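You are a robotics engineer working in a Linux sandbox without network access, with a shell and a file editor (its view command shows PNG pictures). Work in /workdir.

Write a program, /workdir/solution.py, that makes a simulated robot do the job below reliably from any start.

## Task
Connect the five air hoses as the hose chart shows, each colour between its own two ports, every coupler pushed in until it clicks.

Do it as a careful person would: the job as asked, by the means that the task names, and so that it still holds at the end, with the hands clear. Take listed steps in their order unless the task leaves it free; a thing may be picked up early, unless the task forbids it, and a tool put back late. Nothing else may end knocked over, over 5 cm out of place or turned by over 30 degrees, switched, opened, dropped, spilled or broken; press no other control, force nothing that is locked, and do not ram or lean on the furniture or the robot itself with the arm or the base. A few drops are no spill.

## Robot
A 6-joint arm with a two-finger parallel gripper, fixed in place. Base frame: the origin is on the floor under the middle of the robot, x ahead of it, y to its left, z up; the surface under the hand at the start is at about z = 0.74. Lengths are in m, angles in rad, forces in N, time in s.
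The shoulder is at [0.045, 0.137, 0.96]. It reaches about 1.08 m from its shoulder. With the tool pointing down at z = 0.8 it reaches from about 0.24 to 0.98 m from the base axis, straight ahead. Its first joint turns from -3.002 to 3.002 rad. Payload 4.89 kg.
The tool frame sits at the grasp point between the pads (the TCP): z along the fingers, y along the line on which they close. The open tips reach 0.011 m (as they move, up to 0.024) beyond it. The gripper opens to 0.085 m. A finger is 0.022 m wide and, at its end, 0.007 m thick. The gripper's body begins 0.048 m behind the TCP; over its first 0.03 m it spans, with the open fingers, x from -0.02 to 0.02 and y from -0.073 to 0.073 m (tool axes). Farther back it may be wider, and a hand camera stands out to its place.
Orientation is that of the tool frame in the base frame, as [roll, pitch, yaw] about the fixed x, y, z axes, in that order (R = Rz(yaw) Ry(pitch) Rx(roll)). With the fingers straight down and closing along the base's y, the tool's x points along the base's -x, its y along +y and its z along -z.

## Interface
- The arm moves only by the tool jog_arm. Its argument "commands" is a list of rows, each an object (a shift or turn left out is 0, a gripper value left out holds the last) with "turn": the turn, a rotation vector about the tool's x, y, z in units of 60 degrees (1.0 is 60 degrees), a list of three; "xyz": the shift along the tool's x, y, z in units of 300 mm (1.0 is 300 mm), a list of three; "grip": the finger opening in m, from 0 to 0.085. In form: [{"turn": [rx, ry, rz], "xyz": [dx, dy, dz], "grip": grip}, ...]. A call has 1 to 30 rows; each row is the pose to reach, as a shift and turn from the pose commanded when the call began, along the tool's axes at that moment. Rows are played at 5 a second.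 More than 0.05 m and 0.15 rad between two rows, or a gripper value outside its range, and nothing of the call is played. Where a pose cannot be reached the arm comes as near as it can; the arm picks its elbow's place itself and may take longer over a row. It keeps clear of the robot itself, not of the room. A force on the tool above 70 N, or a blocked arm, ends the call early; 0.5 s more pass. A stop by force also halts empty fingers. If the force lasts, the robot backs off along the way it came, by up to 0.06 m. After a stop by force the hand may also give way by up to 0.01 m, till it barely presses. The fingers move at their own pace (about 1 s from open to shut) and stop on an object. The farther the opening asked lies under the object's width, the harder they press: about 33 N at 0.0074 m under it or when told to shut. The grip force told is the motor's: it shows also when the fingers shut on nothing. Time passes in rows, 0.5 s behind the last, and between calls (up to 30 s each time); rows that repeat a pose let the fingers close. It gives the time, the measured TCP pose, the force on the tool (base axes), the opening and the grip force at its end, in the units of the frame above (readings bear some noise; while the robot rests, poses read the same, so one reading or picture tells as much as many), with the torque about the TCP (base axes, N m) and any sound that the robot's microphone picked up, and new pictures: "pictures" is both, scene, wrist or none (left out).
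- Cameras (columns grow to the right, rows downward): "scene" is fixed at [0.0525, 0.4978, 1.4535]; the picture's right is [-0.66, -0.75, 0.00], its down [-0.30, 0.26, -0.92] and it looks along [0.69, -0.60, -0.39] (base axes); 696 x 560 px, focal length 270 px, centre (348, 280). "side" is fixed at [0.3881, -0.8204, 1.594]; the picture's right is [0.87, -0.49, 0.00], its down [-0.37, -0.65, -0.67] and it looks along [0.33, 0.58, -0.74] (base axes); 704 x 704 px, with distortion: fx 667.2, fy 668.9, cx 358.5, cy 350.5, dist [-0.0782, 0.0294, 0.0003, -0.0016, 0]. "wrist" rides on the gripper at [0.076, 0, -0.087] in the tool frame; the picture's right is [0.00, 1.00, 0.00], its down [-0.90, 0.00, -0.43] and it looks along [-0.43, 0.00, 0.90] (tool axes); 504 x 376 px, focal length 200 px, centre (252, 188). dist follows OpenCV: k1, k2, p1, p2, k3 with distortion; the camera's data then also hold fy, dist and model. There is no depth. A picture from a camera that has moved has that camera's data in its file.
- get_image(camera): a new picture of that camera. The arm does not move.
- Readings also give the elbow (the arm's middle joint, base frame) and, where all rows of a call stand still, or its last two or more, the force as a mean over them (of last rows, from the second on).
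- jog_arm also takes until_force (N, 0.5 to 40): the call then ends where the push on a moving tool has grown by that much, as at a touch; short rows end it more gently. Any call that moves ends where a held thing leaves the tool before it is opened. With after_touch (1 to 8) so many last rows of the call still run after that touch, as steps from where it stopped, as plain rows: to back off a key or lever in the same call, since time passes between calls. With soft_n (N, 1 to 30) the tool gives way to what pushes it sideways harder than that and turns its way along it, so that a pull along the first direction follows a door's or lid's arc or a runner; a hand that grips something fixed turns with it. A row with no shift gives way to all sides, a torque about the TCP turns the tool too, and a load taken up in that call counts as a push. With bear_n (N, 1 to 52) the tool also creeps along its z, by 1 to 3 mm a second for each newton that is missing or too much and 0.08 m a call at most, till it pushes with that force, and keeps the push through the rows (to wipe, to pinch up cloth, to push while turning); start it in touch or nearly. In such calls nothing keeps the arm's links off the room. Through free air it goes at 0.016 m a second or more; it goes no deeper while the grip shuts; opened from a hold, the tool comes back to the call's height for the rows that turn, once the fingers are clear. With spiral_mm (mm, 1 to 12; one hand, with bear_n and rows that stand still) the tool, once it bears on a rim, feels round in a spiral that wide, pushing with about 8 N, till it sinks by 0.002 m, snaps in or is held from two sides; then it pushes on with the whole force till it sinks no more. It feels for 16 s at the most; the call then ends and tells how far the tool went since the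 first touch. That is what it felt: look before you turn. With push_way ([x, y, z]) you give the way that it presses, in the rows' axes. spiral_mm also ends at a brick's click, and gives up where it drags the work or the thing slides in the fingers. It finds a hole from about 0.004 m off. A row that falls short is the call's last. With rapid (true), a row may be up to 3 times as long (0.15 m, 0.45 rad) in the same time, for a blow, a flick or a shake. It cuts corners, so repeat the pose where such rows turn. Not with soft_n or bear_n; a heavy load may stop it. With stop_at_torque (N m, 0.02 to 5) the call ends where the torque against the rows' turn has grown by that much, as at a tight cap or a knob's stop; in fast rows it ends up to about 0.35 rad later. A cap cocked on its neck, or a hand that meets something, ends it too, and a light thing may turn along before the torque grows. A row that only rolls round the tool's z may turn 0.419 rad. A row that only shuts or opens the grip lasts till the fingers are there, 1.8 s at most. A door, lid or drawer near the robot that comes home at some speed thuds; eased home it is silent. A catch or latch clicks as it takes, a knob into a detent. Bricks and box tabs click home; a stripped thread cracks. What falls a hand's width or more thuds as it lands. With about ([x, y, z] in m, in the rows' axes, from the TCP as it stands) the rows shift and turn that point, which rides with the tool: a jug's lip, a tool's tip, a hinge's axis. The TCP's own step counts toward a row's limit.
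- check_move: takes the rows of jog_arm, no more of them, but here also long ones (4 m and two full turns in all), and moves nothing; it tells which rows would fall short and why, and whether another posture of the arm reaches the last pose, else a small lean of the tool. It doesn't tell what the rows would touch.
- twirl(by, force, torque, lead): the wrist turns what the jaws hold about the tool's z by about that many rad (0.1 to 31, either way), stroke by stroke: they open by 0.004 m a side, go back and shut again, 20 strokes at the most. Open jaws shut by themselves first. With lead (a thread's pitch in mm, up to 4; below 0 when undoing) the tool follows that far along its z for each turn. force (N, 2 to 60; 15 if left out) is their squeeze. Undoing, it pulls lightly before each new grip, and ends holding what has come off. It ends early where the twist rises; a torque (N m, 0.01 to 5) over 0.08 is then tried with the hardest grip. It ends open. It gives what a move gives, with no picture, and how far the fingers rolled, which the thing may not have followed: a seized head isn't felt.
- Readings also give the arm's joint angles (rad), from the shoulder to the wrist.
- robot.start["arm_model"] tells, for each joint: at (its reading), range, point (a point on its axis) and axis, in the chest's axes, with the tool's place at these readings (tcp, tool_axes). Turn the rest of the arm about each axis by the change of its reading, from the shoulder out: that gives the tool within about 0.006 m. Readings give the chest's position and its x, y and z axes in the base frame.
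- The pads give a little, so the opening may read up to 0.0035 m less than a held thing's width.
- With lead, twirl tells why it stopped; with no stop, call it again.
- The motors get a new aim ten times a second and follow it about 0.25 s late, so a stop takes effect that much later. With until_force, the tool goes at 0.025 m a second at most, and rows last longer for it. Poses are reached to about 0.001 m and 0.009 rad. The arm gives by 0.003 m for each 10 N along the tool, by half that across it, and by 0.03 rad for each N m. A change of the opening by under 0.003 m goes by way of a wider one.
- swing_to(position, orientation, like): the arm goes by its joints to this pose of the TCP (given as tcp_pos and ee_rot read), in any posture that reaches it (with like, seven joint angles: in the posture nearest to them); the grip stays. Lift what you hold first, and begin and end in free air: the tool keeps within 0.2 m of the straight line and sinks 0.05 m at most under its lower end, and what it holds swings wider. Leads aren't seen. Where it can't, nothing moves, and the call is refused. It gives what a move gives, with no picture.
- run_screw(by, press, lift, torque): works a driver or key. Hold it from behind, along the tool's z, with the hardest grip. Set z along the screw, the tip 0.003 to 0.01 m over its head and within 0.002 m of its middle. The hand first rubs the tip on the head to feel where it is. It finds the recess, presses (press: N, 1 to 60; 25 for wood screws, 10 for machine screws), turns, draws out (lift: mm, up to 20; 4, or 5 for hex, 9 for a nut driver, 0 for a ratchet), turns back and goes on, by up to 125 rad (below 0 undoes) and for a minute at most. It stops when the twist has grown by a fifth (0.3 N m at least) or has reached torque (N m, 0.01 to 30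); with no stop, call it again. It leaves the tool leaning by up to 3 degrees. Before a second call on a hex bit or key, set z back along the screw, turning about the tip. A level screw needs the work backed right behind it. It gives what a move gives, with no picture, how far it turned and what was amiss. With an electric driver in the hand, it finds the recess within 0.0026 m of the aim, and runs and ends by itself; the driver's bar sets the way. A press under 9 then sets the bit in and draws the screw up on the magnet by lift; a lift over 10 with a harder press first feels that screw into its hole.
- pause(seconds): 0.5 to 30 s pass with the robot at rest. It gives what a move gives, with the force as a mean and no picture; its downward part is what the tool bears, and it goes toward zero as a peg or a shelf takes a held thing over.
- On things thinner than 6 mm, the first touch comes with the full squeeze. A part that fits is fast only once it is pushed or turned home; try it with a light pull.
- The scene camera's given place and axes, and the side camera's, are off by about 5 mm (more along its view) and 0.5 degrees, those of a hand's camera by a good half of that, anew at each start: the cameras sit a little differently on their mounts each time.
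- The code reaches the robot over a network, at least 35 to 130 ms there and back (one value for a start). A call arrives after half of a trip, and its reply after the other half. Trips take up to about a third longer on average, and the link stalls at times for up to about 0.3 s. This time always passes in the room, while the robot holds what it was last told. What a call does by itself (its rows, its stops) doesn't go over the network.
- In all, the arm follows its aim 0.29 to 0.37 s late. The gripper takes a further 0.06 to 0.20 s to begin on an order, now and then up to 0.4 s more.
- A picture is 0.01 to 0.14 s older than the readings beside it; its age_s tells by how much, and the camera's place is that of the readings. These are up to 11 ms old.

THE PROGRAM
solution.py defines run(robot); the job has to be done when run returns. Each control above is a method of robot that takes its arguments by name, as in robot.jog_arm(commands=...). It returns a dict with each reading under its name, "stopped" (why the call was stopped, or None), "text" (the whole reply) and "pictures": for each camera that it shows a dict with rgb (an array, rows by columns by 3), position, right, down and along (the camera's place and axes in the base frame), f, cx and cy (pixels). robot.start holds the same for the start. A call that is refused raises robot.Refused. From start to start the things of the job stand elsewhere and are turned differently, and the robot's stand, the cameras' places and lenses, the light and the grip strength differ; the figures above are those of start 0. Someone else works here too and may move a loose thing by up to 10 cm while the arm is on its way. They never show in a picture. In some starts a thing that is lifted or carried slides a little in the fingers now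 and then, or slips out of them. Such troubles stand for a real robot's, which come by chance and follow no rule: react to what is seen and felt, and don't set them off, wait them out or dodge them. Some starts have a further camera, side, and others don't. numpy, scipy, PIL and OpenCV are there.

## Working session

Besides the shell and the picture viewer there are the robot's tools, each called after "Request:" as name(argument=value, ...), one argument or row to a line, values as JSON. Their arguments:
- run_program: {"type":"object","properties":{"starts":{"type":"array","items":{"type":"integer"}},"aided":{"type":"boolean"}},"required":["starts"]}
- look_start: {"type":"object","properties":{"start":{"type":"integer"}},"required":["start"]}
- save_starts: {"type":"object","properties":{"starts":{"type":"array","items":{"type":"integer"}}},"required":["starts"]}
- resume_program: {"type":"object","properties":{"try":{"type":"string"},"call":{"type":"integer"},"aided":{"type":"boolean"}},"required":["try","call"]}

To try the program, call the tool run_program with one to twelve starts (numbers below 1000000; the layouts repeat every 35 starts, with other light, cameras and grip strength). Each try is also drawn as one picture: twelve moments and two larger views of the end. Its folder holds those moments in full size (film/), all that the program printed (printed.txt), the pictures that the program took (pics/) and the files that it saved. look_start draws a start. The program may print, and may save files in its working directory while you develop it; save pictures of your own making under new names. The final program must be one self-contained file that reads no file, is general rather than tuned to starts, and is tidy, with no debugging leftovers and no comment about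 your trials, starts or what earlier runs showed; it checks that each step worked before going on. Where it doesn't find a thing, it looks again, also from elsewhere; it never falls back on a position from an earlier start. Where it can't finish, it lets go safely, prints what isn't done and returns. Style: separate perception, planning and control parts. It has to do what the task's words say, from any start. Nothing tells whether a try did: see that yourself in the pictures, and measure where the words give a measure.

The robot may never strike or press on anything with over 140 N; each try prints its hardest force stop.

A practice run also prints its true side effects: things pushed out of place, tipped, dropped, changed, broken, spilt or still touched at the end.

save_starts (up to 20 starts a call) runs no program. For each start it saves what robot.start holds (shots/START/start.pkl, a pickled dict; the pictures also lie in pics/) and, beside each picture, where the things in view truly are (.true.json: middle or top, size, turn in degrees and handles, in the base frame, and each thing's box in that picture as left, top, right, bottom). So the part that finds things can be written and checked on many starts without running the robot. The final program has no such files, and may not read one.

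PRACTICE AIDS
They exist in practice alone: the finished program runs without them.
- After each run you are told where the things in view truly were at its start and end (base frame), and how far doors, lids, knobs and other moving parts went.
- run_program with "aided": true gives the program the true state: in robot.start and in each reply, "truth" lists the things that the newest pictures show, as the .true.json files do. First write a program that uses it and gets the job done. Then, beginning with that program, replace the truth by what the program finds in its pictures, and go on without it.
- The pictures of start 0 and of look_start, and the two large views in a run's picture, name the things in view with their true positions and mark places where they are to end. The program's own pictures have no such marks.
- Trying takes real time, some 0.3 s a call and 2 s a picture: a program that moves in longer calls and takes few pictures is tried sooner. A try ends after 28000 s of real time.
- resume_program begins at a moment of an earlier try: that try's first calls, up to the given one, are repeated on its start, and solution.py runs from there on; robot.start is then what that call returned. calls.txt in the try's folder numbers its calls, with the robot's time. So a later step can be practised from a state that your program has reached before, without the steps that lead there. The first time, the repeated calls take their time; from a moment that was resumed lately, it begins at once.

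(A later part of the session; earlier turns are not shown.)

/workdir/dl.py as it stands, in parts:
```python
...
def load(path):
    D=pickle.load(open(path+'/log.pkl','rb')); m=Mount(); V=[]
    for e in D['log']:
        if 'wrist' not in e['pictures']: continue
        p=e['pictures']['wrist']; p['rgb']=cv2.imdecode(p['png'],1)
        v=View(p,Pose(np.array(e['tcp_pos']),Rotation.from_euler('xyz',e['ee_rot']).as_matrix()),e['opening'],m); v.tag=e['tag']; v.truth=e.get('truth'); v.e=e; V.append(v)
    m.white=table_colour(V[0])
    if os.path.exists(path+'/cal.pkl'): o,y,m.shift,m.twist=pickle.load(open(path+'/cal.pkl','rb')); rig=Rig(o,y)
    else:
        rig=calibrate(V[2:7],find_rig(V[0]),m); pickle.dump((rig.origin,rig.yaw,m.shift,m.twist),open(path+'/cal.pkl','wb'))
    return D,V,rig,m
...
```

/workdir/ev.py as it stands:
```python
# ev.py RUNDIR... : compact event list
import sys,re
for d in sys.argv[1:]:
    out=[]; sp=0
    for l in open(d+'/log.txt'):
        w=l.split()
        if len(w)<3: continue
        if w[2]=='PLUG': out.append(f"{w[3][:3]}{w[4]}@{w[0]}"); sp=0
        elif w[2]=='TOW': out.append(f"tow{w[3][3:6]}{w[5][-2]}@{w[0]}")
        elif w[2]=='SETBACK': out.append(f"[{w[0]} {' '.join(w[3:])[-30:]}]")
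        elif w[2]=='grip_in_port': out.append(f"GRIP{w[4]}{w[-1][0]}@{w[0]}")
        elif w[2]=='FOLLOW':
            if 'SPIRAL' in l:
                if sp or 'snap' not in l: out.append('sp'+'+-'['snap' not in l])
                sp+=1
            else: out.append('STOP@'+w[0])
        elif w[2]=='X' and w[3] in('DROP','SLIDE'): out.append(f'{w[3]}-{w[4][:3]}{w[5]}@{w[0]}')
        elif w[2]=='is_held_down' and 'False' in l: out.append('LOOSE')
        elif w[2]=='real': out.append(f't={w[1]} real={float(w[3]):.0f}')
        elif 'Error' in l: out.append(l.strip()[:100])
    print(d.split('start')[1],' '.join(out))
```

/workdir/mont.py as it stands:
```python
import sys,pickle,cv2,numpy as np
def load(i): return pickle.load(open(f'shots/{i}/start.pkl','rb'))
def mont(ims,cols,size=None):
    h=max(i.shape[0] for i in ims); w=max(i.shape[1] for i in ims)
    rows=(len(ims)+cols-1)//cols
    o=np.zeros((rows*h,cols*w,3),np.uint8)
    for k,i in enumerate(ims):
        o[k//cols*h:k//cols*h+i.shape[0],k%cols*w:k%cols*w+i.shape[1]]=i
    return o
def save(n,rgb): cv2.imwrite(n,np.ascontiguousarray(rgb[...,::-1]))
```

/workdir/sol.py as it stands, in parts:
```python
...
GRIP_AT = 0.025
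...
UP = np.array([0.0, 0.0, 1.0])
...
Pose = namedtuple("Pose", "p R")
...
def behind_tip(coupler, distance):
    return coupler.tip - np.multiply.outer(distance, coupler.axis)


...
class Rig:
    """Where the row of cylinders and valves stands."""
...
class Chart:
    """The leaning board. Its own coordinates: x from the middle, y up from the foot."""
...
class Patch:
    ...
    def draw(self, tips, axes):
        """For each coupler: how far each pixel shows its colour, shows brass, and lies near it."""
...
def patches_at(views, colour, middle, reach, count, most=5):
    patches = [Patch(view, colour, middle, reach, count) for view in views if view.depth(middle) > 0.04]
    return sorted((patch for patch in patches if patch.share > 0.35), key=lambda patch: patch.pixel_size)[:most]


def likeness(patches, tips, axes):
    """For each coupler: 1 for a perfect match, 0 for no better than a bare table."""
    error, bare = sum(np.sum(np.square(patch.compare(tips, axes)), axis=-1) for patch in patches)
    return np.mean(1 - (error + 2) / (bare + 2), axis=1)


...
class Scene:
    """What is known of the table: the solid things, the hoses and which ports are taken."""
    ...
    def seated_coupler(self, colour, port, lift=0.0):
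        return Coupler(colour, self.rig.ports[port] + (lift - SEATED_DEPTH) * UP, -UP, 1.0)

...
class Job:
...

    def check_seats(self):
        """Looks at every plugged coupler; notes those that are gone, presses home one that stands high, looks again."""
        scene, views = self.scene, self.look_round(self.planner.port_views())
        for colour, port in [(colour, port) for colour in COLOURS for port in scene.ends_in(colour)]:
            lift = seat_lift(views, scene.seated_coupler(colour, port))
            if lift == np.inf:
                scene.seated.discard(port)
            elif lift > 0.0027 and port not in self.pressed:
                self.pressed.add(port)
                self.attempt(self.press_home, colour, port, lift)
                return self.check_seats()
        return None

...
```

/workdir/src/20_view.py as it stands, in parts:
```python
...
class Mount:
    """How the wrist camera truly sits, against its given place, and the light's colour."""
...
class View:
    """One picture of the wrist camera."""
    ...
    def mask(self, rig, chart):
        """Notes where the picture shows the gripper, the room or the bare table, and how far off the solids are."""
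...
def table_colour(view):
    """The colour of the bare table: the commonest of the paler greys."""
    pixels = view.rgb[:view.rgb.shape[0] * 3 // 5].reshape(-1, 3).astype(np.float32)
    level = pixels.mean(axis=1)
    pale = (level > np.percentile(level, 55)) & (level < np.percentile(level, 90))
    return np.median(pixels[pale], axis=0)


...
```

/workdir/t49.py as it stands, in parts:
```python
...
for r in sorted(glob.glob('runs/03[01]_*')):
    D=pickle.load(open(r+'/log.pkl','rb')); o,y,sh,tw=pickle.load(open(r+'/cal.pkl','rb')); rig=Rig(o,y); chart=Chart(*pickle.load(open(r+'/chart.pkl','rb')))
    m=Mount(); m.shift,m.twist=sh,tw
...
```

Request:
run_program(
  starts=[420,421,422,424,426,427,428,429,431,434,436,439],
  aided=true,
)

```text
start 420: the program ran to its end; ended at 1444 s after 805 calls; force stops 0; side effects: none; picture: runs/033_start420/film.png
truly, at the start (base frame, m): blue hose middle [0.662, -0.122, 0.744]; blue coupler middle [0.646, 0.031, 0.747], turned -174.0 degrees; blue coupler middle [0.677, -0.275, 0.747], turned -174.0 degrees; red hose middle [0.88, -0.179, 0.743]; red coupler middle [0.919, 0.026, 0.747], turned 165.0 degrees; red coupler middle [0.845, -0.384, 0.747], turned 169.0 degrees; yellow hose middle [0.828, -0.218, 0.743]; yellow coupler middle [0.833, 0.075, 0.747], turned 177.0 degrees; yellow coupler middle [0.82, -0.512, 0.747], turned 177.0 degrees; green hose middle [0.592, -0.261, 0.744]; green coupler middle [0.553, -0.082, 0.747], turned -168.0 degrees; green coupler middle [0.628, -0.441, 0.747], turned -168.0 degrees; black hose middle [0.887, -0.42, 0.743]; black coupler middle [0.9, -0.222, 0.747], turned 174.0 degrees; black coupler middle [0.872, -0.618, 0.747], turned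 175.0 degrees
truly, at the end (base frame, m): blue hose middle [0.738, -0.194, 0.886]; blue coupler middle [0.726, -0.15, 0.805], turned -1.0 degrees; blue coupler middle [0.727, -0.218, 0.805], turned 114.0 degrees; red hose middle [0.745, -0.153, 0.9]; red coupler middle [0.727, -0.254, 0.805], turned 138.0 degrees; red coupler middle [0.727, -0.04, 0.805], turned 44.0 degrees; yellow hose middle [0.727, -0.126, 0.867]; yellow coupler middle [0.727, -0.326, 0.805], turned 1.0 degrees; yellow coupler middle [0.727, 0.07, 0.805], turned 164.0 degrees; green hose middle [0.741, -0.351, 0.896]; green coupler middle [0.727, -0.29, 0.805], turned 36.0 degrees; green coupler middle [0.727, -0.435, 0.805], turned -179.0 degrees; black hose middle [0.76, -0.46, 0.89]; black coupler middle [0.727, -0.545, 0.805], turned -46.0 degrees; black coupler middle [0.727, -0.362, 0.805], turned -135.0 degrees

start 421: the program ran to its end; ended at 1391 s after 766 calls; force stops 0; side effects: none; picture: runs/033_start421/film.png
truly, at the start (base frame, m): blue hose middle [0.585, -0.02, 0.744]; blue coupler middle [0.56, 0.132, 0.747], turned -175.0 degrees; blue coupler middle [0.601, -0.173, 0.747], turned -178.0 degrees; red hose middle [0.844, -0.12, 0.745]; red coupler middle [0.863, 0.086, 0.747], turned 156.0 degrees; red coupler middle [0.86, -0.327, 0.748], turned -84.0 degrees; yellow hose middle [0.782, -0.217, 0.743]; yellow coupler middle [0.747, 0.074, 0.747], turned -176.0 degrees; yellow coupler middle [0.814, -0.509, 0.747], turned -176.0 degrees; green hose middle [0.556, -0.239, 0.744]; green coupler middle [0.507, -0.063, 0.747], turned -161.0 degrees; green coupler middle [0.569, -0.42, 0.747], turned 176.0 degrees; black hose middle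 [0.849, -0.288, 0.744]; black coupler middle [0.868, -0.091, 0.747], turned 164.0 degrees; black coupler middle [0.85, -0.487, 0.747], turned -179.0 degrees
truly, at the end (base frame, m): blue hose middle [0.695, -0.088, 0.885]; blue coupler middle [0.676, -0.05, 0.805], turned 0.0 degrees; blue coupler middle [0.677, -0.118, 0.805], turned -167.0 degrees; red hose middle [0.71, -0.061, 0.887]; red coupler middle [0.677, 0.06, 0.805], turned -45.0 degrees; red coupler middle [0.677, -0.154, 0.805], turned -178.0 degrees; yellow hose middle [0.701, -0.013, 0.911]; yellow coupler middle [0.677, -0.226, 0.805], turned 0.0 degrees; yellow coupler middle [0.677, 0.17, 0.805], turned -180.0 degrees; green hose middle [0.697, -0.251, 0.894]; green coupler middle [0.677, -0.19, 0.805], turned 43.0 degrees; green coupler middle [0.677, -0.335, 0.805], turned -179.0 degrees; black hose middle [0.713, -0.354, 0.89]; black coupler middle [0.676, -0.445, 0.806], turned 5.0 degrees; black coupler middle [0.677, -0.262, 0.805], turned -180.0 degrees

start 422: the program ran to its end; ended at 1169 s after 688 calls; force stops 0; side effects: red hose a on the floor; red hose b on the floor; picture: runs/033_start422/film.png
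truly, at the start (base frame, m): blue hose middle [0.581, -0.097, 0.744]; blue coupler middle [0.538, 0.05, 0.747], turned -164.0 degrees; blue coupler middle [0.623, -0.245, 0.747], turned -164.0 degrees; red hose middle [0.799, -0.157, 0.745]; red coupler middle [0.788, 0.051, 0.747], turned 179.0 degrees; red coupler middle [0.804, -0.365, 0.747], turned 168.0 degrees; yellow hose middle [0.785, -0.206, 0.743]; yellow coupler middle [0.841, 0.081, 0.747], turned 172.0 degrees; yellow coupler middle [0.723, -0.492, 0.747], turned 166.0 degrees; green hose middle [0.553, -0.214, 0.744]; green coupler middle [0.552, -0.03, 0.747], turned -179.0 degrees; green coupler middle [0.551, -0.397, 0.747], turned -180.0 degrees; black hose middle [0.834, -0.311, 0.743]; black coupler middle [0.841, -0.112, 0.747], turned 176.0 degrees; black coupler middle [0.826, -0.509, 0.747], turned 176.0 degrees
truly, at the end (base frame, m): blue hose middle [0.696, -0.091, 0.883]; blue coupler middle [0.676, -0.05, 0.805], turned 1.0 degrees; blue coupler middle [0.677, -0.118, 0.805], turned 135.0 degrees; red hose middle [0.3, -0.096, 0.006]; red coupler middle [0.457, -0.037, 0.007], turned -15.0 degrees; yellow hose middle [0.703, -0.009, 0.904]; yellow coupler middle [0.677, -0.226, 0.805], turned 1.0 degrees; yellow coupler middle [0.677, 0.17, 0.805], turned -136.0 degrees; green hose middle [0.693, -0.249, 0.895]; green coupler middle [0.677, -0.19, 0.806], turned 46.0 degrees; green coupler middle [0.677, -0.335, 0.805], turned -179.0 degrees; black hose middle [0.694, -0.364, 0.899]; black coupler middle [0.677, -0.262, 0.805], turned 1.0 degrees; black coupler middle [0.677, -0.445, 0.805], turned 137.0 degrees
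Not done: the red hose is not connected to KICKER B.
Not done: the red hose is not connected to VALVE 1.

start 424: the program ran to its end; ended at 1762 s after 974 calls; force stops 0; side effects: none; picture: runs/033_start424/film.png
truly, at the start (base frame, m): blue hose middle [0.611, -0.224, 0.745]; blue coupler middle [0.66, -0.078, 0.747], turned 155.0 degrees; blue coupler middle [0.557, -0.368, 0.748], turned -112.0 degrees; red hose middle [0.791, -0.178, 0.752]; red coupler middle [0.806, 0.029, 0.747], turned -5.0 degrees; red coupler middle [0.764, -0.383, 0.749], turned 163.0 degrees; yellow hose middle [0.838, -0.168, 0.743]; yellow coupler middle [0.863, 0.122, 0.747], turned -179.0 degrees; yellow coupler middle [0.791, -0.457, 0.747], turned 176.0 degrees; green hose middle [0.573, -0.247, 0.744]; green coupler middle [0.57, -0.064, 0.747], turned 179.0 degrees; green coupler middle [0.575, -0.431, 0.747], turned 177.0 degrees; black hose middle [0.824, -0.239, 0.745]; black coupler middle [0.788, -0.044, 0.747], turned -176.0 degrees; black coupler middle [0.855, -0.435, 0.747], turned -177.0 degrees
truly, at the end (base frame, m): blue hose middle [0.736, -0.14, 0.888]; blue coupler middle [0.726, -0.1, 0.805], turned -1.0 degrees; blue coupler middle [0.727, -0.168, 0.805], turned 158.0 degrees; red hose middle [0.724, -0.127, 0.831]; red coupler middle [0.727, -0.204, 0.805], turned 2.0 degrees; red coupler middle [0.727, 0.01, 0.805], turned -137.0 degrees; yellow hose middle [0.711, -0.076, 0.826]; yellow coupler middle [0.727, -0.276, 0.805], turned 2.0 degrees; yellow coupler middle [0.726, 0.12, 0.805], turned 180.0 degrees; green hose middle [0.741, -0.3, 0.896]; green coupler middle [0.727, -0.24, 0.805], turned 46.0 degrees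; green coupler middle [0.727, -0.385, 0.805], turned -179.0 degrees; black hose middle [0.748, -0.414, 0.897]; black coupler middle [0.727, -0.312, 0.805], turned -1.0 degrees; black coupler middle [0.727, -0.495, 0.805], turned 135.0 degrees

start 426: the program ran to its end; ended at 1393 s after 785 calls; force stops 0; side effects: none; picture: runs/033_start426/film.png
truly, at the start (base frame, m): blue hose middle [0.425, -0.186, 0.744]; blue coupler middle [0.439, -0.033, 0.747], turned 175.0 degrees; blue coupler middle [0.41, -0.338, 0.747], turned 175.0 degrees; red hose middle [0.718, -0.184, 0.751]; red coupler middle [0.735, 0.023, 0.747], turned 173.0 degrees; red coupler middle [0.722, -0.392, 0.747], turned 1.0 degrees; yellow hose middle [0.706, -0.238, 0.744]; yellow coupler middle [0.675, 0.048, 0.747], turned 173.0 degrees; yellow coupler middle [0.788, -0.518, 0.747], turned 12.0 degrees; green hose middle [0.475, -0.264, 0.744]; green coupler middle [0.538, -0.092, 0.747], turned 160.0 degrees; green coupler middle [0.411, -0.436, 0.747], turned 160.0 degrees; black hose middle [0.689, -0.329, 0.747]; black coupler middle [0.753, -0.141, 0.747], turned -25.0 degrees; black coupler middle [0.645, -0.523, 0.747], turned 174.0 degrees; hose chart middle [0.931, -0.164, 0.873], turned -102.0 degrees
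truly, at the end (base frame, m): blue hose middle [0.593, -0.128, 0.885]; blue coupler middle [0.576, -0.1, 0.805], turned -21.0 degrees; blue coupler middle [0.577, -0.168, 0.805], turned -179.0 degrees; red hose middle [0.604, -0.103, 0.896]; red coupler middle [0.577, 0.01, 0.805], turned -90.0 degrees; red coupler middle [0.577, -0.204, 0.805], turned -132.0 degrees; yellow hose middle [0.593, -0.057, 0.899]; yellow coupler middle [0.577, -0.276, 0.805], turned -46.0 degrees; yellow coupler middle [0.577, 0.12, 0.805], turned -92.0 degrees; green hose middle [0.59, -0.3, 0.897]; green coupler middle [0.577, -0.24, 0.805], turned -41.0 degrees; green coupler middle [0.577, -0.385, 0.805], turned -91.0 degrees; black hose middle [0.601, -0.396, 0.896]; black coupler middle [0.577, -0.312, 0.805], turned 91.0 degrees; black coupler middle [0.577, -0.495, 0.805], turned 91.0 degrees

start 427: the program ran to its end; ended at 1148 s after 669 calls; force stops 0; side effects: yellow hose b on the floor; picture: runs/033_start427/film.png
truly, at the start (base frame, m): blue hose middle [0.467, -0.095, 0.744]; blue coupler middle [0.413, 0.048, 0.747], turned -162.0 degrees; blue coupler middle [0.528, -0.236, 0.747], turned -156.0 degrees; red hose middle [0.703, -0.098, 0.743]; red coupler middle [0.721, 0.109, 0.747], turned 172.0 degrees; red coupler middle [0.683, -0.306, 0.747], turned 173.0 degrees; yellow hose middle [0.675, -0.326, 0.743]; yellow coupler middle [0.66, -0.033, 0.747], turned -179.0 degrees; yellow coupler middle [0.688, -0.619, 0.747], turned -179.0 degrees; green hose middle [0.474, -0.212, 0.745]; green coupler middle [0.506, -0.033, 0.748], turned -108.0 degrees; green coupler middle [0.484, -0.393, 0.747], turned -173.0 degrees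; black hose middle [0.729, -0.328, 0.743]; black coupler middle [0.74, -0.13, 0.747], turned 175.0 degrees; black coupler middle [0.717, -0.526, 0.747], turned 175.0 degrees
truly, at the end (base frame, m): blue hose middle [0.596, -0.134, 0.885]; blue coupler middle [0.576, -0.1, 0.805], turned 0.0 degrees; blue coupler middle [0.577, -0.168, 0.806], turned -135.0 degrees; red hose middle [0.607, -0.101, 0.893]; red coupler middle [0.577, 0.01, 0.805], turned -1.0 degrees; red coupler middle [0.576, -0.204, 0.805], turned 153.0 degrees; yellow hose middle [0.351, -0.101, 0.015]; yellow coupler middle [0.16, -0.091, 0.055], turned 70.0 degrees; yellow coupler middle [0.303, -0.254, 0.007], turned 116.0 degrees; green hose middle [0.597, -0.318, 0.893]; green coupler middle [0.577, -0.24, 0.805], turned 0.0 degrees; green coupler middle [0.576, -0.385, 0.805], turned 141.0 degrees; black hose middle [0.59, -0.414, 0.9]; black coupler middle [0.577, -0.312, 0.805], turned 1.0 degrees; black coupler middle [0.577, -0.495, 0.805], turned 136.0 degrees
Not done: the yellow hose is not connected to KICKER A.
Not done: the yellow hose is not connected to VALVE 3.

start 428: the program ran to its end; ended at 1346 s after 762 calls; force stops 0; side effects: none; picture: runs/033_start428/film.png
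truly, at the start (base frame, m): blue hose middle [0.594, -0.095, 0.744]; blue coupler middle [0.565, 0.056, 0.747], turned -169.0 degrees; blue coupler middle [0.622, -0.246, 0.747], turned -168.0 degrees; red hose middle [0.877, -0.184, 0.743]; red coupler middle [0.875, 0.025, 0.747], turned 178.0 degrees; red coupler middle [0.878, -0.392, 0.747], turned 178.0 degrees; yellow hose middle [0.8, -0.203, 0.743]; yellow coupler middle [0.827, 0.089, 0.747], turned 173.0 degrees; yellow coupler middle [0.771, -0.495, 0.747], turned 173.0 degrees; green hose middle [0.548, -0.297, 0.744]; green coupler middle [0.545, -0.113, 0.747], turned -179.0 degrees; green coupler middle [0.55, -0.48, 0.747], turned -180.0 degrees; black hose middle [0.842, -0.275, 0.743]; black coupler middle [0.863, -0.078, 0.747], turned 172.0 degrees; black coupler middle [0.819, -0.473, 0.747], turned 172.0 degrees
truly, at the end (base frame, m): blue hose middle [0.697, -0.128, 0.884]; blue coupler middle [0.676, -0.1, 0.805], turned -3.0 degrees; blue coupler middle [0.677, -0.168, 0.805], turned -180.0 degrees; red hose middle [0.696, -0.112, 0.894]; red coupler middle [0.677, 0.01, 0.805], turned -1.0 degrees; red coupler middle [0.676, -0.204, 0.805], turned 136.0 degrees; yellow hose middle [0.698, -0.059, 0.902]; yellow coupler middle [0.677, -0.276, 0.805], turned 1.0 degrees; yellow coupler middle [0.677, 0.12, 0.805], turned -164.0 degrees; green hose middle [0.69, -0.3, 0.896]; green coupler middle [0.677, -0.24, 0.805], turned 45.0 degrees; green coupler middle [0.677, -0.385, 0.805], turned 180.0 degrees; black hose middle [0.711, -0.404, 0.891]; black coupler middle [0.677, -0.495, 0.805], turned 4.0 degrees; black coupler middle [0.677, -0.312, 0.805], turned -180.0 degrees

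start 429: the program ran to its end; ended at 1191 s after 695 calls; force stops 0; side effects: yellow hose a on the floor; yellow hose b on the floor; picture: runs/033_start429/film.png
truly, at the start (base frame, m): blue hose middle [0.572, -0.214, 0.746]; blue coupler middle [0.516, -0.072, 0.747], turned -102.0 degrees; blue coupler middle [0.612, -0.362, 0.747], turned -160.0 degrees; red hose middle [0.788, -0.208, 0.743]; red coupler middle [0.803, -0.001, 0.747], turned 175.0 degrees; red coupler middle [0.735, -0.407, 0.747], turned 152.0 degrees; yellow hose middle [0.807, -0.199, 0.743]; yellow coupler middle [0.837, 0.093, 0.747], turned 172.0 degrees; yellow coupler middle [0.743, -0.484, 0.747], turned 157.0 degrees; green hose middle [0.563, -0.225, 0.744]; green coupler middle [0.582, -0.043, 0.747], turned 177.0 degrees; green coupler middle [0.54, -0.407, 0.747], turned 175.0 degrees; black hose middle [0.823, -0.391, 0.744]; black coupler middle [0.886, -0.203, 0.747], turned 158.0 degrees; black coupler middle [0.758, -0.579, 0.747], turned 158.0 degrees
truly, at the end (base frame, m): blue hose middle [0.695, -0.129, 0.886]; blue coupler middle [0.676, -0.1, 0.805], turned -55.0 degrees; blue coupler middle [0.677, -0.168, 0.805], turned -134.0 degrees; red hose middle [0.696, -0.111, 0.895]; red coupler middle [0.677, 0.01, 0.805], turned 1.0 degrees; red coupler middle [0.678, -0.204, 0.805], turned 137.0 degrees; yellow hose middle [0.353, 0.35, 0.005]; green hose middle [0.687, -0.309, 0.899]; green coupler middle [0.677, -0.24, 0.805], turned -101.0 degrees; green coupler middle [0.677, -0.385, 0.805], turned -45.0 degrees; black hose middle [0.693, -0.414, 0.899]; black coupler middle [0.677, -0.312, 0.805], turned 0.0 degrees; black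 coupler middle [0.677, -0.495, 0.805], turned 136.0 degrees
Not done: the yellow hose is not connected to KICKER A.
Not done: the yellow hose is not connected to VALVE 3.

start 431: the program ran to its end; ended at 1306 s after 745 calls; force stops 0; side effects: none; picture: runs/033_start431/film.png
truly, at the start (base frame, m): blue hose middle [0.62, -0.117, 0.746]; blue coupler middle [0.571, 0.028, 0.747], turned -170.0 degrees; blue coupler middle [0.676, -0.261, 0.748], turned -69.0 degrees; red hose middle [0.905, -0.07, 0.743]; red coupler middle [0.911, 0.135, 0.747], turned 165.0 degrees; red coupler middle [0.947, -0.272, 0.747], turned -166.0 degrees; yellow hose middle [0.812, -0.098, 0.743]; yellow coupler middle [0.785, 0.195, 0.747], turned -180.0 degrees; yellow coupler middle [0.837, -0.39, 0.747], turned 179.0 degrees; green hose middle [0.638, -0.191, 0.744]; green coupler middle [0.634, -0.008, 0.747], turned -177.0 degrees; green coupler middle [0.632, -0.374, 0.747], turned 180.0 degrees; black hose middle [0.81, -0.343, 0.745]; black coupler middle [0.847, -0.149, 0.748], turned -111.0 degrees; black coupler middle [0.798, -0.541, 0.747], turned 172.0 degrees
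truly, at the end (base frame, m): blue hose middle [0.741, -0.093, 0.886]; blue coupler middle [0.726, -0.05, 0.805], turned 1.0 degrees; blue coupler middle [0.727, -0.118, 0.805], turned 124.0 degrees; red hose middle [0.756, -0.06, 0.89]; red coupler middle [0.727, 0.06, 0.805], turned 0.0 degrees; red coupler middle [0.727, -0.154, 0.805], turned 139.0 degrees; yellow hose middle [0.74, -0.011, 0.912]; yellow coupler middle [0.727, -0.226, 0.805], turned 0.0 degrees; yellow coupler middle [0.727, 0.17, 0.805], turned -178.0 degrees; green hose middle [0.736, -0.273, 0.897]; green coupler middle [0.727, -0.19, 0.805], turned 136.0 degrees; green coupler middle [0.727, -0.335, 0.805], turned -42.0 degrees; black hose middle [0.738, -0.344, 0.901]; black coupler middle [0.726, -0.262, 0.805], turned 2.0 degrees; black coupler middle [0.727, -0.445, 0.805], turned -180.0 degrees

start 434: the program ran to its end; ended at 1361 s after 767 calls; force stops 0; side effects: none; picture: runs/033_start434/film.png
truly, at the start (base frame, m): blue hose middle [0.655, -0.062, 0.744]; blue coupler middle [0.631, 0.089, 0.747], turned -170.0 degrees; blue coupler middle [0.679, -0.214, 0.747], turned -170.0 degrees; red hose middle [0.856, -0.165, 0.743]; red coupler middle [0.876, 0.043, 0.747], turned 172.0 degrees; red coupler middle [0.835, -0.372, 0.747], turned 172.0 degrees; yellow hose middle [0.804, -0.294, 0.743]; yellow coupler middle [0.818, -0.002, 0.747], turned 174.0 degrees; yellow coupler middle [0.742, -0.579, 0.747], turned 160.0 degrees; green hose middle [0.598, -0.202, 0.744]; green coupler middle [0.589, -0.018, 0.747], turned -178.0 degrees; green coupler middle [0.606, -0.385, 0.747], turned -178.0 degrees; black hose middle [0.868, -0.387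, 0.743]; black coupler middle [0.866, -0.188, 0.747], turned 178.0 degrees; black coupler middle [0.869, -0.585, 0.747], turned 179.0 degrees
truly, at the end (base frame, m): blue hose middle [0.74, -0.144, 0.886]; blue coupler middle [0.726, -0.1, 0.805], turned 2.0 degrees; blue coupler middle [0.727, -0.168, 0.805], turned 116.0 degrees; red hose middle [0.714, -0.098, 0.904]; red coupler middle [0.727, 0.01, 0.805], turned -46.0 degrees; red coupler middle [0.727, -0.204, 0.805], turned -134.0 degrees; yellow hose middle [0.717, -0.067, 0.849]; yellow coupler middle [0.727, -0.276, 0.805], turned 2.0 degrees; yellow coupler middle [0.727, 0.12, 0.805], turned -134.0 degrees; green hose middle [0.743, -0.309, 0.897]; green coupler middle [0.727, -0.24, 0.805], turned -2.0 degrees; green coupler middle [0.727, -0.385, 0.805], turned -158.0 degrees; black hose middle [0.745, -0.414, 0.899]; black coupler middle [0.727, -0.312, 0.805], turned 0.0 degrees; black coupler middle [0.727, -0.495, 0.805], turned 135.0 degrees

start 436: the program ran to its end; ended at 1316 s after 750 calls; force stops 0; side effects: none; picture: runs/033_start436/film.png
truly, at the start (base frame, m): blue hose middle [0.647, -0.218, 0.744]; blue coupler middle [0.646, -0.065, 0.747], turned -179.0 degrees; blue coupler middle [0.647, -0.372, 0.747], turned -179.0 degrees; red hose middle [0.84, -0.301, 0.743]; red coupler middle [0.839, -0.093, 0.747], turned 174.0 degrees; red coupler middle [0.868, -0.507, 0.747], turned -170.0 degrees; yellow hose middle [0.795, -0.282, 0.743]; yellow coupler middle [0.791, 0.011, 0.747], turned 178.0 degrees; yellow coupler middle [0.796, -0.576, 0.747], turned 179.0 degrees; green hose middle [0.613, -0.44, 0.744]; green coupler middle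 [0.555, -0.266, 0.747], turned -162.0 degrees; green coupler middle [0.668, -0.615, 0.747], turned -162.0 degrees; black hose middle [0.84, -0.446, 0.746]; black coupler middle [0.88, -0.252, 0.748], turned 170.0 degrees; black coupler middle [0.828, -0.642, 0.748], turned 5.0 degrees
truly, at the end (base frame, m): blue hose middle [0.737, -0.221, 0.886]; blue coupler middle [0.726, -0.2, 0.805], turned 22.0 degrees; blue coupler middle [0.727, -0.268, 0.805], turned -176.0 degrees; red hose middle [0.748, -0.208, 0.898]; red coupler middle [0.727, -0.09, 0.805], turned 1.0 degrees; red coupler middle [0.727, -0.304, 0.805], turned 130.0 degrees; yellow hose middle [0.739, -0.154, 0.887]; yellow coupler middle [0.726, -0.376, 0.805], turned 1.0 degrees; yellow coupler middle [0.727, 0.02, 0.805], turned -134.0 degrees; green hose middle [0.746, -0.421, 0.895]; green coupler middle [0.727, -0.34, 0.805], turned 0.0 degrees; green coupler middle [0.727, -0.485, 0.805], turned 146.0 degrees; black hose middle [0.746, -0.513, 0.899]; black coupler middle [0.727, -0.412, 0.805], turned -43.0 degrees; black coupler middle [0.726, -0.595, 0.806], turned 180.0 degrees

start 439: the program ran to its end; ended at 1461 s after 775 calls; force stops 0; side effects: none; picture: runs/033_start439/film.png
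truly, at the start (base frame, m): blue hose middle [0.484, -0.174, 0.744]; blue coupler middle [0.438, -0.027, 0.747], turned -162.0 degrees; blue coupler middle [0.529, -0.32, 0.747], turned -162.0 degrees; red hose middle [0.708, -0.085, 0.747]; red coupler middle [0.725, 0.123, 0.747], turned -6.0 degrees; red coupler middle [0.673, -0.29, 0.747], turned 167.0 degrees; yellow hose middle [0.697, -0.177, 0.743]; yellow coupler middle [0.694, 0.116, 0.747], turned 178.0 degrees; yellow coupler middle [0.697, -0.471, 0.747], turned 178.0 degrees; green hose middle [0.476, -0.363, 0.744]; green coupler middle [0.453, -0.181, 0.747], turned -173.0 degrees; green coupler middle [0.497, -0.545, 0.747], turned -173.0 degrees; black hose middle [0.757, -0.257, 0.743]; black coupler middle [0.735, -0.059, 0.747], turned -176.0 degrees; black coupler middle [0.777, -0.454, 0.747], turned -175.0 degrees
truly, at the end (base frame, m): blue hose middle [0.595, -0.136, 0.884]; blue coupler middle [0.576, -0.1, 0.805], turned 0.0 degrees; blue coupler middle [0.577, -0.168, 0.805], turned -178.0 degrees; red hose middle [0.613, -0.103, 0.889]; red coupler middle [0.578, 0.01, 0.805], turned 44.0 degrees; red coupler middle [0.577, -0.204, 0.805], turned 93.0 degrees; yellow hose middle [0.606, -0.061, 0.902]; yellow coupler middle [0.576, -0.276, 0.805], turned 1.0 degrees; yellow coupler middle [0.578, 0.12, 0.805], turned 178.0 degrees; green hose middle [0.595, -0.304, 0.895]; green coupler middle [0.577, -0.24, 0.805], turned 34.0 degrees; green coupler middle [0.577, -0.385, 0.805], turned -179.0 degrees; black hose middle [0.596, -0.413, 0.898]; black coupler middle [0.577, -0.312, 0.805], turned 0.0 degrees; black coupler middle [0.576, -0.495, 0.805], turned 134.0 degrees
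```

```bash
cd /workdir; python ev.py runs/033_* | fold -w 250; grep -H "X DROP" runs/033_*/log.txt | sed 's/runs.033_start//; s/.log.txt//' | cut -c1-80
```

```text
420 towyel7@39 towred7@72 DROP-bla2@128 [135 ler slipped out of the fingers] bla7@187 bla9@226 SLIDE-blu3@293 blu2@296 blu3@337 gre8@402 SLIDE-gre6@443 gre5@444 DROP-red1@502 [509 ler slipped out of the fingers] red1@559 [588 there is no way to the c
oupler] GRIP1T@610 red1@619 red4@662 yel6@726 yel0@768 t=1444 real=2027
421 towyel7@39 towred7@73 bla7@134 SLIDE-bla6@177 bla9@178 towred7@215 blu2@273 blu3@314 DROP-blu7@315 [325 the coupler did not click in] blu3@369 gre8@430 DROP-gre6@471 [477 ler slipped out of the fingers] gre5@520 red1@584 SLIDE-red6@627 red4@628 y
el6@694 yel0@735 t=1391 real=2011
422 towyel7@39 towred7@73 bla7@133 DROP-bla6@169 [175 ler slipped out of the fingers] bla9@218 SLIDE-blu3@284 blu2@287 blu3@328 sp- gre8@404 gre5@443 DROP-red3@502 [509 ler slipped out of the fingers] [530 a hose is not to be seen] [549 a hose is not
 to be seen] [568 a hose is not to be seen] yel6@616 SLIDE-yel6@658 yel0@659 t=1169 real=1769
424 towyel7@39 towred7@72 bla7@133 bla9@174 towred7@216 blu2@273 blu3@314 DROP-blu7@315 sp- [341 the coupler did not click in] blu3@385 SLIDE-gre3@450 gre8@453 gre5@497 DROP-red3@563 [570 ler slipped out of the fingers] red4@618 [647 r is not where i
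t was expected] GRIP4T@669 red4@678 [709 r is not where it was expected] red1@750 sp- SLIDE-yel3@829 yel6@833 [866 r is not where it was expected] GRIP6T@888 yel6@898 yel0@943 t=1762 real=2585
426 towyel7@39 towred7@72 bla9@133 bla7@172 towred7@210 SLIDE-blu3@265 blu3@268 blu2@307 DROP-gre2@363 [370 ler slipped out of the fingers] gre8@419 gre5@460 red1@524 DROP-red6@563 [569 ler slipped out of the fingers] red4@611 sp- sp- SLIDE-yel3@694 
yel6@698 yel0@741 [770 there is no way to the port] t=1393 real=2007
427 towyel7@39 towred7@73 bla7@134 DROP-bla6@173 [179 ler slipped out of the fingers] bla9@220 blu2@285 SLIDE-blu6@319 blu3@320 SLIDE-gre3@383 gre5@386 gre8@423 red1@487 red4@524 DROP-yel3@588 [595 ler slipped out of the fingers] [616 a hose is not t
o be seen] [635 a hose is not to be seen] [654 a hose is not to be seen] t=1147 real=1735
428 towyel7@39 towred7@71 bla7@131 bla9@172 towred7@211 DROP-blu2@264 [271 ler slipped out of the fingers] blu3@320 blu2@359 gre8@427 gre5@469 DROP-gre7@470 [477 ler slipped out of the fingers] gre5@520 SLIDE-red3@579 red1@582 red4@624 yel6@690 SLIDE
-yel6@728 yel0@729 t=1346 real=1977
429 towyel7@39 towred7@72 bla7@133 bla9@175 sp- DROP-blu3@251 [258 ler slipped out of the fingers] blu3@307 blu2@346 SLIDE-gre3@405 gre8@408 gre5@448 red1@514 SLIDE-red6@555 red4@556 DROP-yel2@614 [621 ler slipped out of the fingers] [642 a hose is n
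ot to be seen] [661 a hose is not to be seen] [680 a hose is not to be seen] t=1191 real=1793
431 towyel7@39 towred7@72 bla9@132 bla7@176 DROP-bla7@177 [184 ler slipped out of the fingers] bla7@227 blu2@293 blu3@336 DROP-gre1@398 [405 ler slipped out of the fingers] gre5@454 gre8@497 red1@566 SLIDE-red6@606 red4@607 yel6@671 SLIDE-yel6@711 ye
l0@712 t=1306 real=1871
434 towyel7@39 STOP@48 towred7@74 bla7@135 SLIDE-bla6@180 bla9@181 blu2@251 blu3@292 DROP-gre3@355 [362 ler slipped out of the fingers] gre5@411 gre8@453 DROP-red3@522 [529 ler slipped out of the fingers] red4@578 red1@620 SLIDE-yel3@683 yel6@687 yel
0@729 t=1361 real=1959
436 towyel7@39 towred7@72 bla7@133 DROP-bla6@182 [188 ler slipped out of the fingers] bla9@231 blu3@299 DROP-blu6@337 [343 ler slipped out of the fingers] blu2@386 gre5@449 SLIDE-gre6@489 gre8@490 sp- red1@571 red4@609 SLIDE-yel3@673 yel6@677 yel0@71
7 t=1316 real=1851
439 towyel2@39 towred7@72 bla7@133 DROP-bla6@172 [178 ler slipped out of the fingers] bla9@221 STOP@226 sp- blu2@296 blu3@336 gre8@396 DROP-gre6@440 [446 ler slipped out of the fingers] gre5@488 SLIDE-red3@554 red1@557 red4@594 yel6@658 [690 r is not
 where it was expected] SLIDE-yel6@730 yel0@731 [760 there is no way to the port] t=1461 real=2093
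420:128 242 X DROP black 2 P([601.1 -53.9 498.5])
420:502 891 X DROP red 1 P([-153.8   93.7  357.1])
421:315 571 X DROP blue 7 P([287.4 -74.  109.5])
421:471 852 X DROP green 6 P([ 344.2 -115.5  109. ])
422:169 305 X DROP black 6 P([ 622.5 -116.7  109.8])
422:502 860 X DROP red 3 P([ 195.3 -155.5  292.8])
424:315 552 X DROP blue 7 P([289.1 -98.3 112.6])
424:563 995 X DROP red 3 P([ 179.6 -152.6  282.6])
426:363 635 X DROP green 2 P([ 467.8 -168.2  393.1])
426:563 991 X DROP red 6 P([ 349.2 -121.6   98.6])
427:173 301 X DROP black 6 P([673.5 -98.4  82.5])
427:588 1032 X DROP yellow 3 P([ 371.4 -169.8  281. ])
428:264 473 X DROP blue 2 P([ 198.1 -130.8  325.6])
428:470 817 X DROP green 7 P([359.6 -40.2 105.3])
429:251 430 X DROP blue 3 P([ 232.1 -176.7  179.3])
429:614 1078 X DROP yellow 2 P([-180.4 -180.1  610.3])
431:177 320 X DROP black 7 P([432.6 -76.5 108.9])
431:398 687 X DROP green 1 P([ 540.7 -114.9  368.8])
434:355 624 X DROP green 3 P([ 432.  -155.5  249.5])
434:522 922 X DROP red 3 P([ 167.4 -152.2  267. ])
436:182 329 X DROP black 6 P([ 645.6 -106.7   97.7])
436:337 591 X DROP blue 6 P([148.5 -99.9  84.8])
439:172 324 X DROP black 6 P([ 621.2 -117.2  110.5])
439:440 812 X DROP green 6 P([ 344.3 -118.3  108. ])
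```

```bash
cd /workdir; cat > t47.py <<'E'
from dl import *
import glob
W=dict(blue=(2,3),red=(1,4),yellow=(0,6),green=(5,8),black=(7,9)); OUT={}
for r in sorted(glob.glob('runs/03[0123]_start*')):
    D=pickle.load(open(r+'/log.pkl','rb')); o,y,sh,tw=pickle.load(open(r+'/cal.pkl','rb')); rig=Rig(o,y); chart=Chart(*pickle.load(open(r+'/chart.pkl','rb')))
    m=Mount(); m.shift,m.twist=sh,tw
    def V(e):
        p=dict(e['pictures']['wrist']); p['rgb']=cv2.imdecode(p['png'],1); return View(p,Pose(np.array(e['tcp_pos']),Rotation.from_euler('xyz',e['ee_rot']).as_matrix()),e['opening'],m)
    A=[e for e in D['log'] if 'wrist' in e['pictures']]; m.white=table_colour(V(A[0]))
    E=[e for e in A if e['tag']=='check_seats'][:4]
    if len(E)<3 or open(r+'/printed.txt').read().strip(): continue
    vs=[V(e) for e in E]; [v.mask(rig,chart) for v in vs]; sc=Scene(rig,chart,W)
    for col in W:
        for port in W[col]:
            c=sc.seated_coupler(col,port); lifts=np.arange(-0.003,0.0121,0.0005); tips,axes=c.tip+lifts[:,None]*UP,np.tile(c.axis,(len(lifts),1))
            P=patches_at(vs,col,behind_tip(c,GRIP_AT),0.032,3000,3)
            OUT[r[5:],port]=dict(col=col,each=[likeness([p],tips,axes) for p in P],all=likeness(P,tips,axes),px=[p.pixel_size for p in P],body=[np.average(p.body,weights=p.draw(tips,axes)[0][6]+1e-9) for p in P])
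pickle.dump(OUT,open('seat.pkl','wb'))
E
timeout 560 python t47.py; cat > t48.py <<'E'
import pickle,numpy as np
O=pickle.load(open('seat.pkl','rb')); L=np.arange(-3,12.1,0.5)
for port in range(10):
    E=[e for (r,p),e in O.items() if p==port]; a=np.array([L[np.max(e['each'],axis=0).argmax()] for e in E]); b=np.array([L[e['all'].argmax()] for e in E]); s=np.array([np.max(e['each']) for e in E])
    lo=np.array([min(L[x.argmax()] for x in e['each'] if x.max()>np.max(e['each'])-0.15) for e in E])
    print(port,E[0]['col'],len(E),'best: mean %.1f sd %.1f max %.1f'%(a.mean(),a.std(),a.max()),'| all: %.1f %.1f %.1f'%(b.mean(),b.std(),b.max()),'| lo %.1f %.1f %.1f'%(lo.mean(),lo.std(),lo.max()),'| score min %.2f med %.2f'%(s.min(),np.median(s)),'body min %.2f'%min(max(e['body']) for e in E))
for (r,p),e in O.items():
    if L[np.max(e['each'],axis=0).argmax()]>2.2: print(r,p,[(L[x.argmax()],round(x.max(),2),round(x[6],2),round(px*1e3,1)) for x,px in zip(e['each'],e['px'])])
E
python t48.py | sed 's/np.float..//g'
```

```text
0 yellow 43 best: mean -1.3 sd 2.4 max 5.5 | all: -1.0 1.8 3.0 | lo -2.6 1.0 1.5 | score min 0.81 med 0.91 body min 0.69
1 red 43 best: mean -0.0 sd 0.8 max 2.0 | all: 0.3 2.3 10.5 | lo -0.2 0.7 2.0 | score min -0.30 med 0.77 body min 0.64
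2 blue 43 best: mean 0.3 sd 2.5 max 11.0 | all: 0.7 2.9 11.0 | lo -0.1 2.3 9.5 | score min -0.19 med 0.49 body min 0.49
3 blue 43 best: mean 0.7 sd 2.4 max 10.0 | all: 0.9 2.8 12.0 | lo 0.1 2.0 9.0 | score min -0.02 med 0.55 body min 0.51
4 red 43 best: mean 0.3 sd 1.8 max 12.0 | all: 0.2 1.8 12.0 | lo -0.0 1.9 12.0 | score min -0.77 med 0.76 body min 0.72
5 green 43 best: mean 0.8 sd 0.6 max 2.5 | all: 0.6 0.6 2.0 | lo 0.5 0.6 2.0 | score min 0.65 med 0.76 body min 0.75
6 yellow 43 best: mean -1.4 sd 1.1 max 1.5 | all: -1.2 0.6 0.5 | lo -1.9 0.8 0.0 | score min 0.91 med 0.94 body min 0.83
7 black 43 best: mean -0.1 sd 0.7 max 2.5 | all: 0.1 0.6 2.5 | lo -0.3 0.6 2.5 | score min 0.73 med 0.79 body min 0.75
8 green 43 best: mean 0.5 sd 0.4 max 1.5 | all: 0.5 0.4 1.5 | lo 0.3 0.4 1.0 | score min 0.76 med 0.87 body min 0.76
9 black 43 best: mean 0.0 sd 0.4 max 1.0 | all: 0.0 0.4 0.5 | lo -0.1 0.4 0.5 | score min 0.73 med 0.81 body min 0.78
030_start326 3 [((2.5), (0.2), (0.04), (1.5)), ((-3.0), (-0.3), (-0.57), (1.5)), ((10.0), (-0.06), (-0.98), (1.6))]
030_start328 5 [((1.5), (0.64), (0.54), (1.0)), ((2.5), (0.73), (0.47), (1.1)), ((1.5), (0.72), (0.57), (1.4))]
030_start331 4 [((12.0), (-1.06), (-1.13), (1.0)), ((9.0), (-1.0), (-1.41), (1.2)), ((12.0), (-0.77), (-1.47), (1.4))]
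030_start331 0 [((-3.0), (0.88), (0.85), (1.7)), ((-3.0), (0.87), (0.83), (1.7)), ((3.0), (0.9), (0.86), (2.0))]
030_start332 2 [((9.5), (0.18), (-0.5), (1.6)), ((10.5), (0.22), (-0.96), (1.7)), ((12.0), (-0.27), (-0.54), (1.7))]
030_start332 3 [((8.5), (-0.34), (-0.45), (1.5)), ((12.0), (-0.22), (-0.82), (1.6)), ((9.0), (0.13), (-0.64), (1.7))]
030_start333 7 [((2.5), (0.77), (0.52), (1.0)), ((2.5), (0.81), (0.59), (1.3)), ((2.5), (0.74), (0.52), (1.3))]
030_start365 0 [((-2.5), (0.84), (0.82), (1.7)), ((-3.0), (0.84), (0.79), (1.7)), ((3.0), (0.85), (0.83), (2.0))]
031_start360 3 [((-3.0), (-0.4), (-0.49), (1.1)), ((-3.0), (-0.05), (-0.23), (1.6)), ((6.0), (0.22), (0.12), (1.7))]
031_start400 3 [((1.0), (-0.04), (-0.05), (1.3)), ((-3.0), (-0.21), (-0.27), (1.5)), ((10.0), (-0.02), (-0.48), (1.7))]
032_start416 0 [((-3.0), (0.88), (0.86), (1.7)), ((-3.0), (0.85), (0.81), (1.8)), ((3.5), (0.91), (0.86), (2.0))]
032_start423 0 [((-3.0), (0.82), (0.77), (1.7)), ((3.5), (0.85), (0.79), (1.9)), ((-3.0), (0.8), (0.76), (2.0))]
032_start450 2 [((12.0), (0.16), (0.05), (1.6)), ((11.0), (0.29), (-0.63), (1.7)), ((9.5), (0.23), (-0.54), (2.0))]
032_start450 3 [((2.5), (0.45), (0.25), (1.5)), ((0.0), (0.21), (0.21), (1.6)), ((12.0), (-0.27), (-1.08), (2.1))]
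032_start468 0 [((-3.0), (0.83), (0.8), (1.8)), ((5.5), (0.84), (0.75), (2.0)), ((-3.0), (0.78), (0.76), (2.1))]
033_start426 0 [((3.0), (0.89), (0.86), (1.2)), ((3.5), (0.79), (0.76), (1.7)), ((1.5), (0.78), (0.77), (1.9))]
033_start434 3 [((2.5), (0.4), (0.2), (1.5)), ((-3.0), (0.14), (-0.14), (1.5)), ((9.5), (-0.07), (-1.23), (1.7))]
033_start439 0 [((3.0), (0.84), (0.8), (1.3)), ((3.5), (0.82), (0.78), (1.7)), ((1.5), (0.8), (0.79), (2.0))]
```

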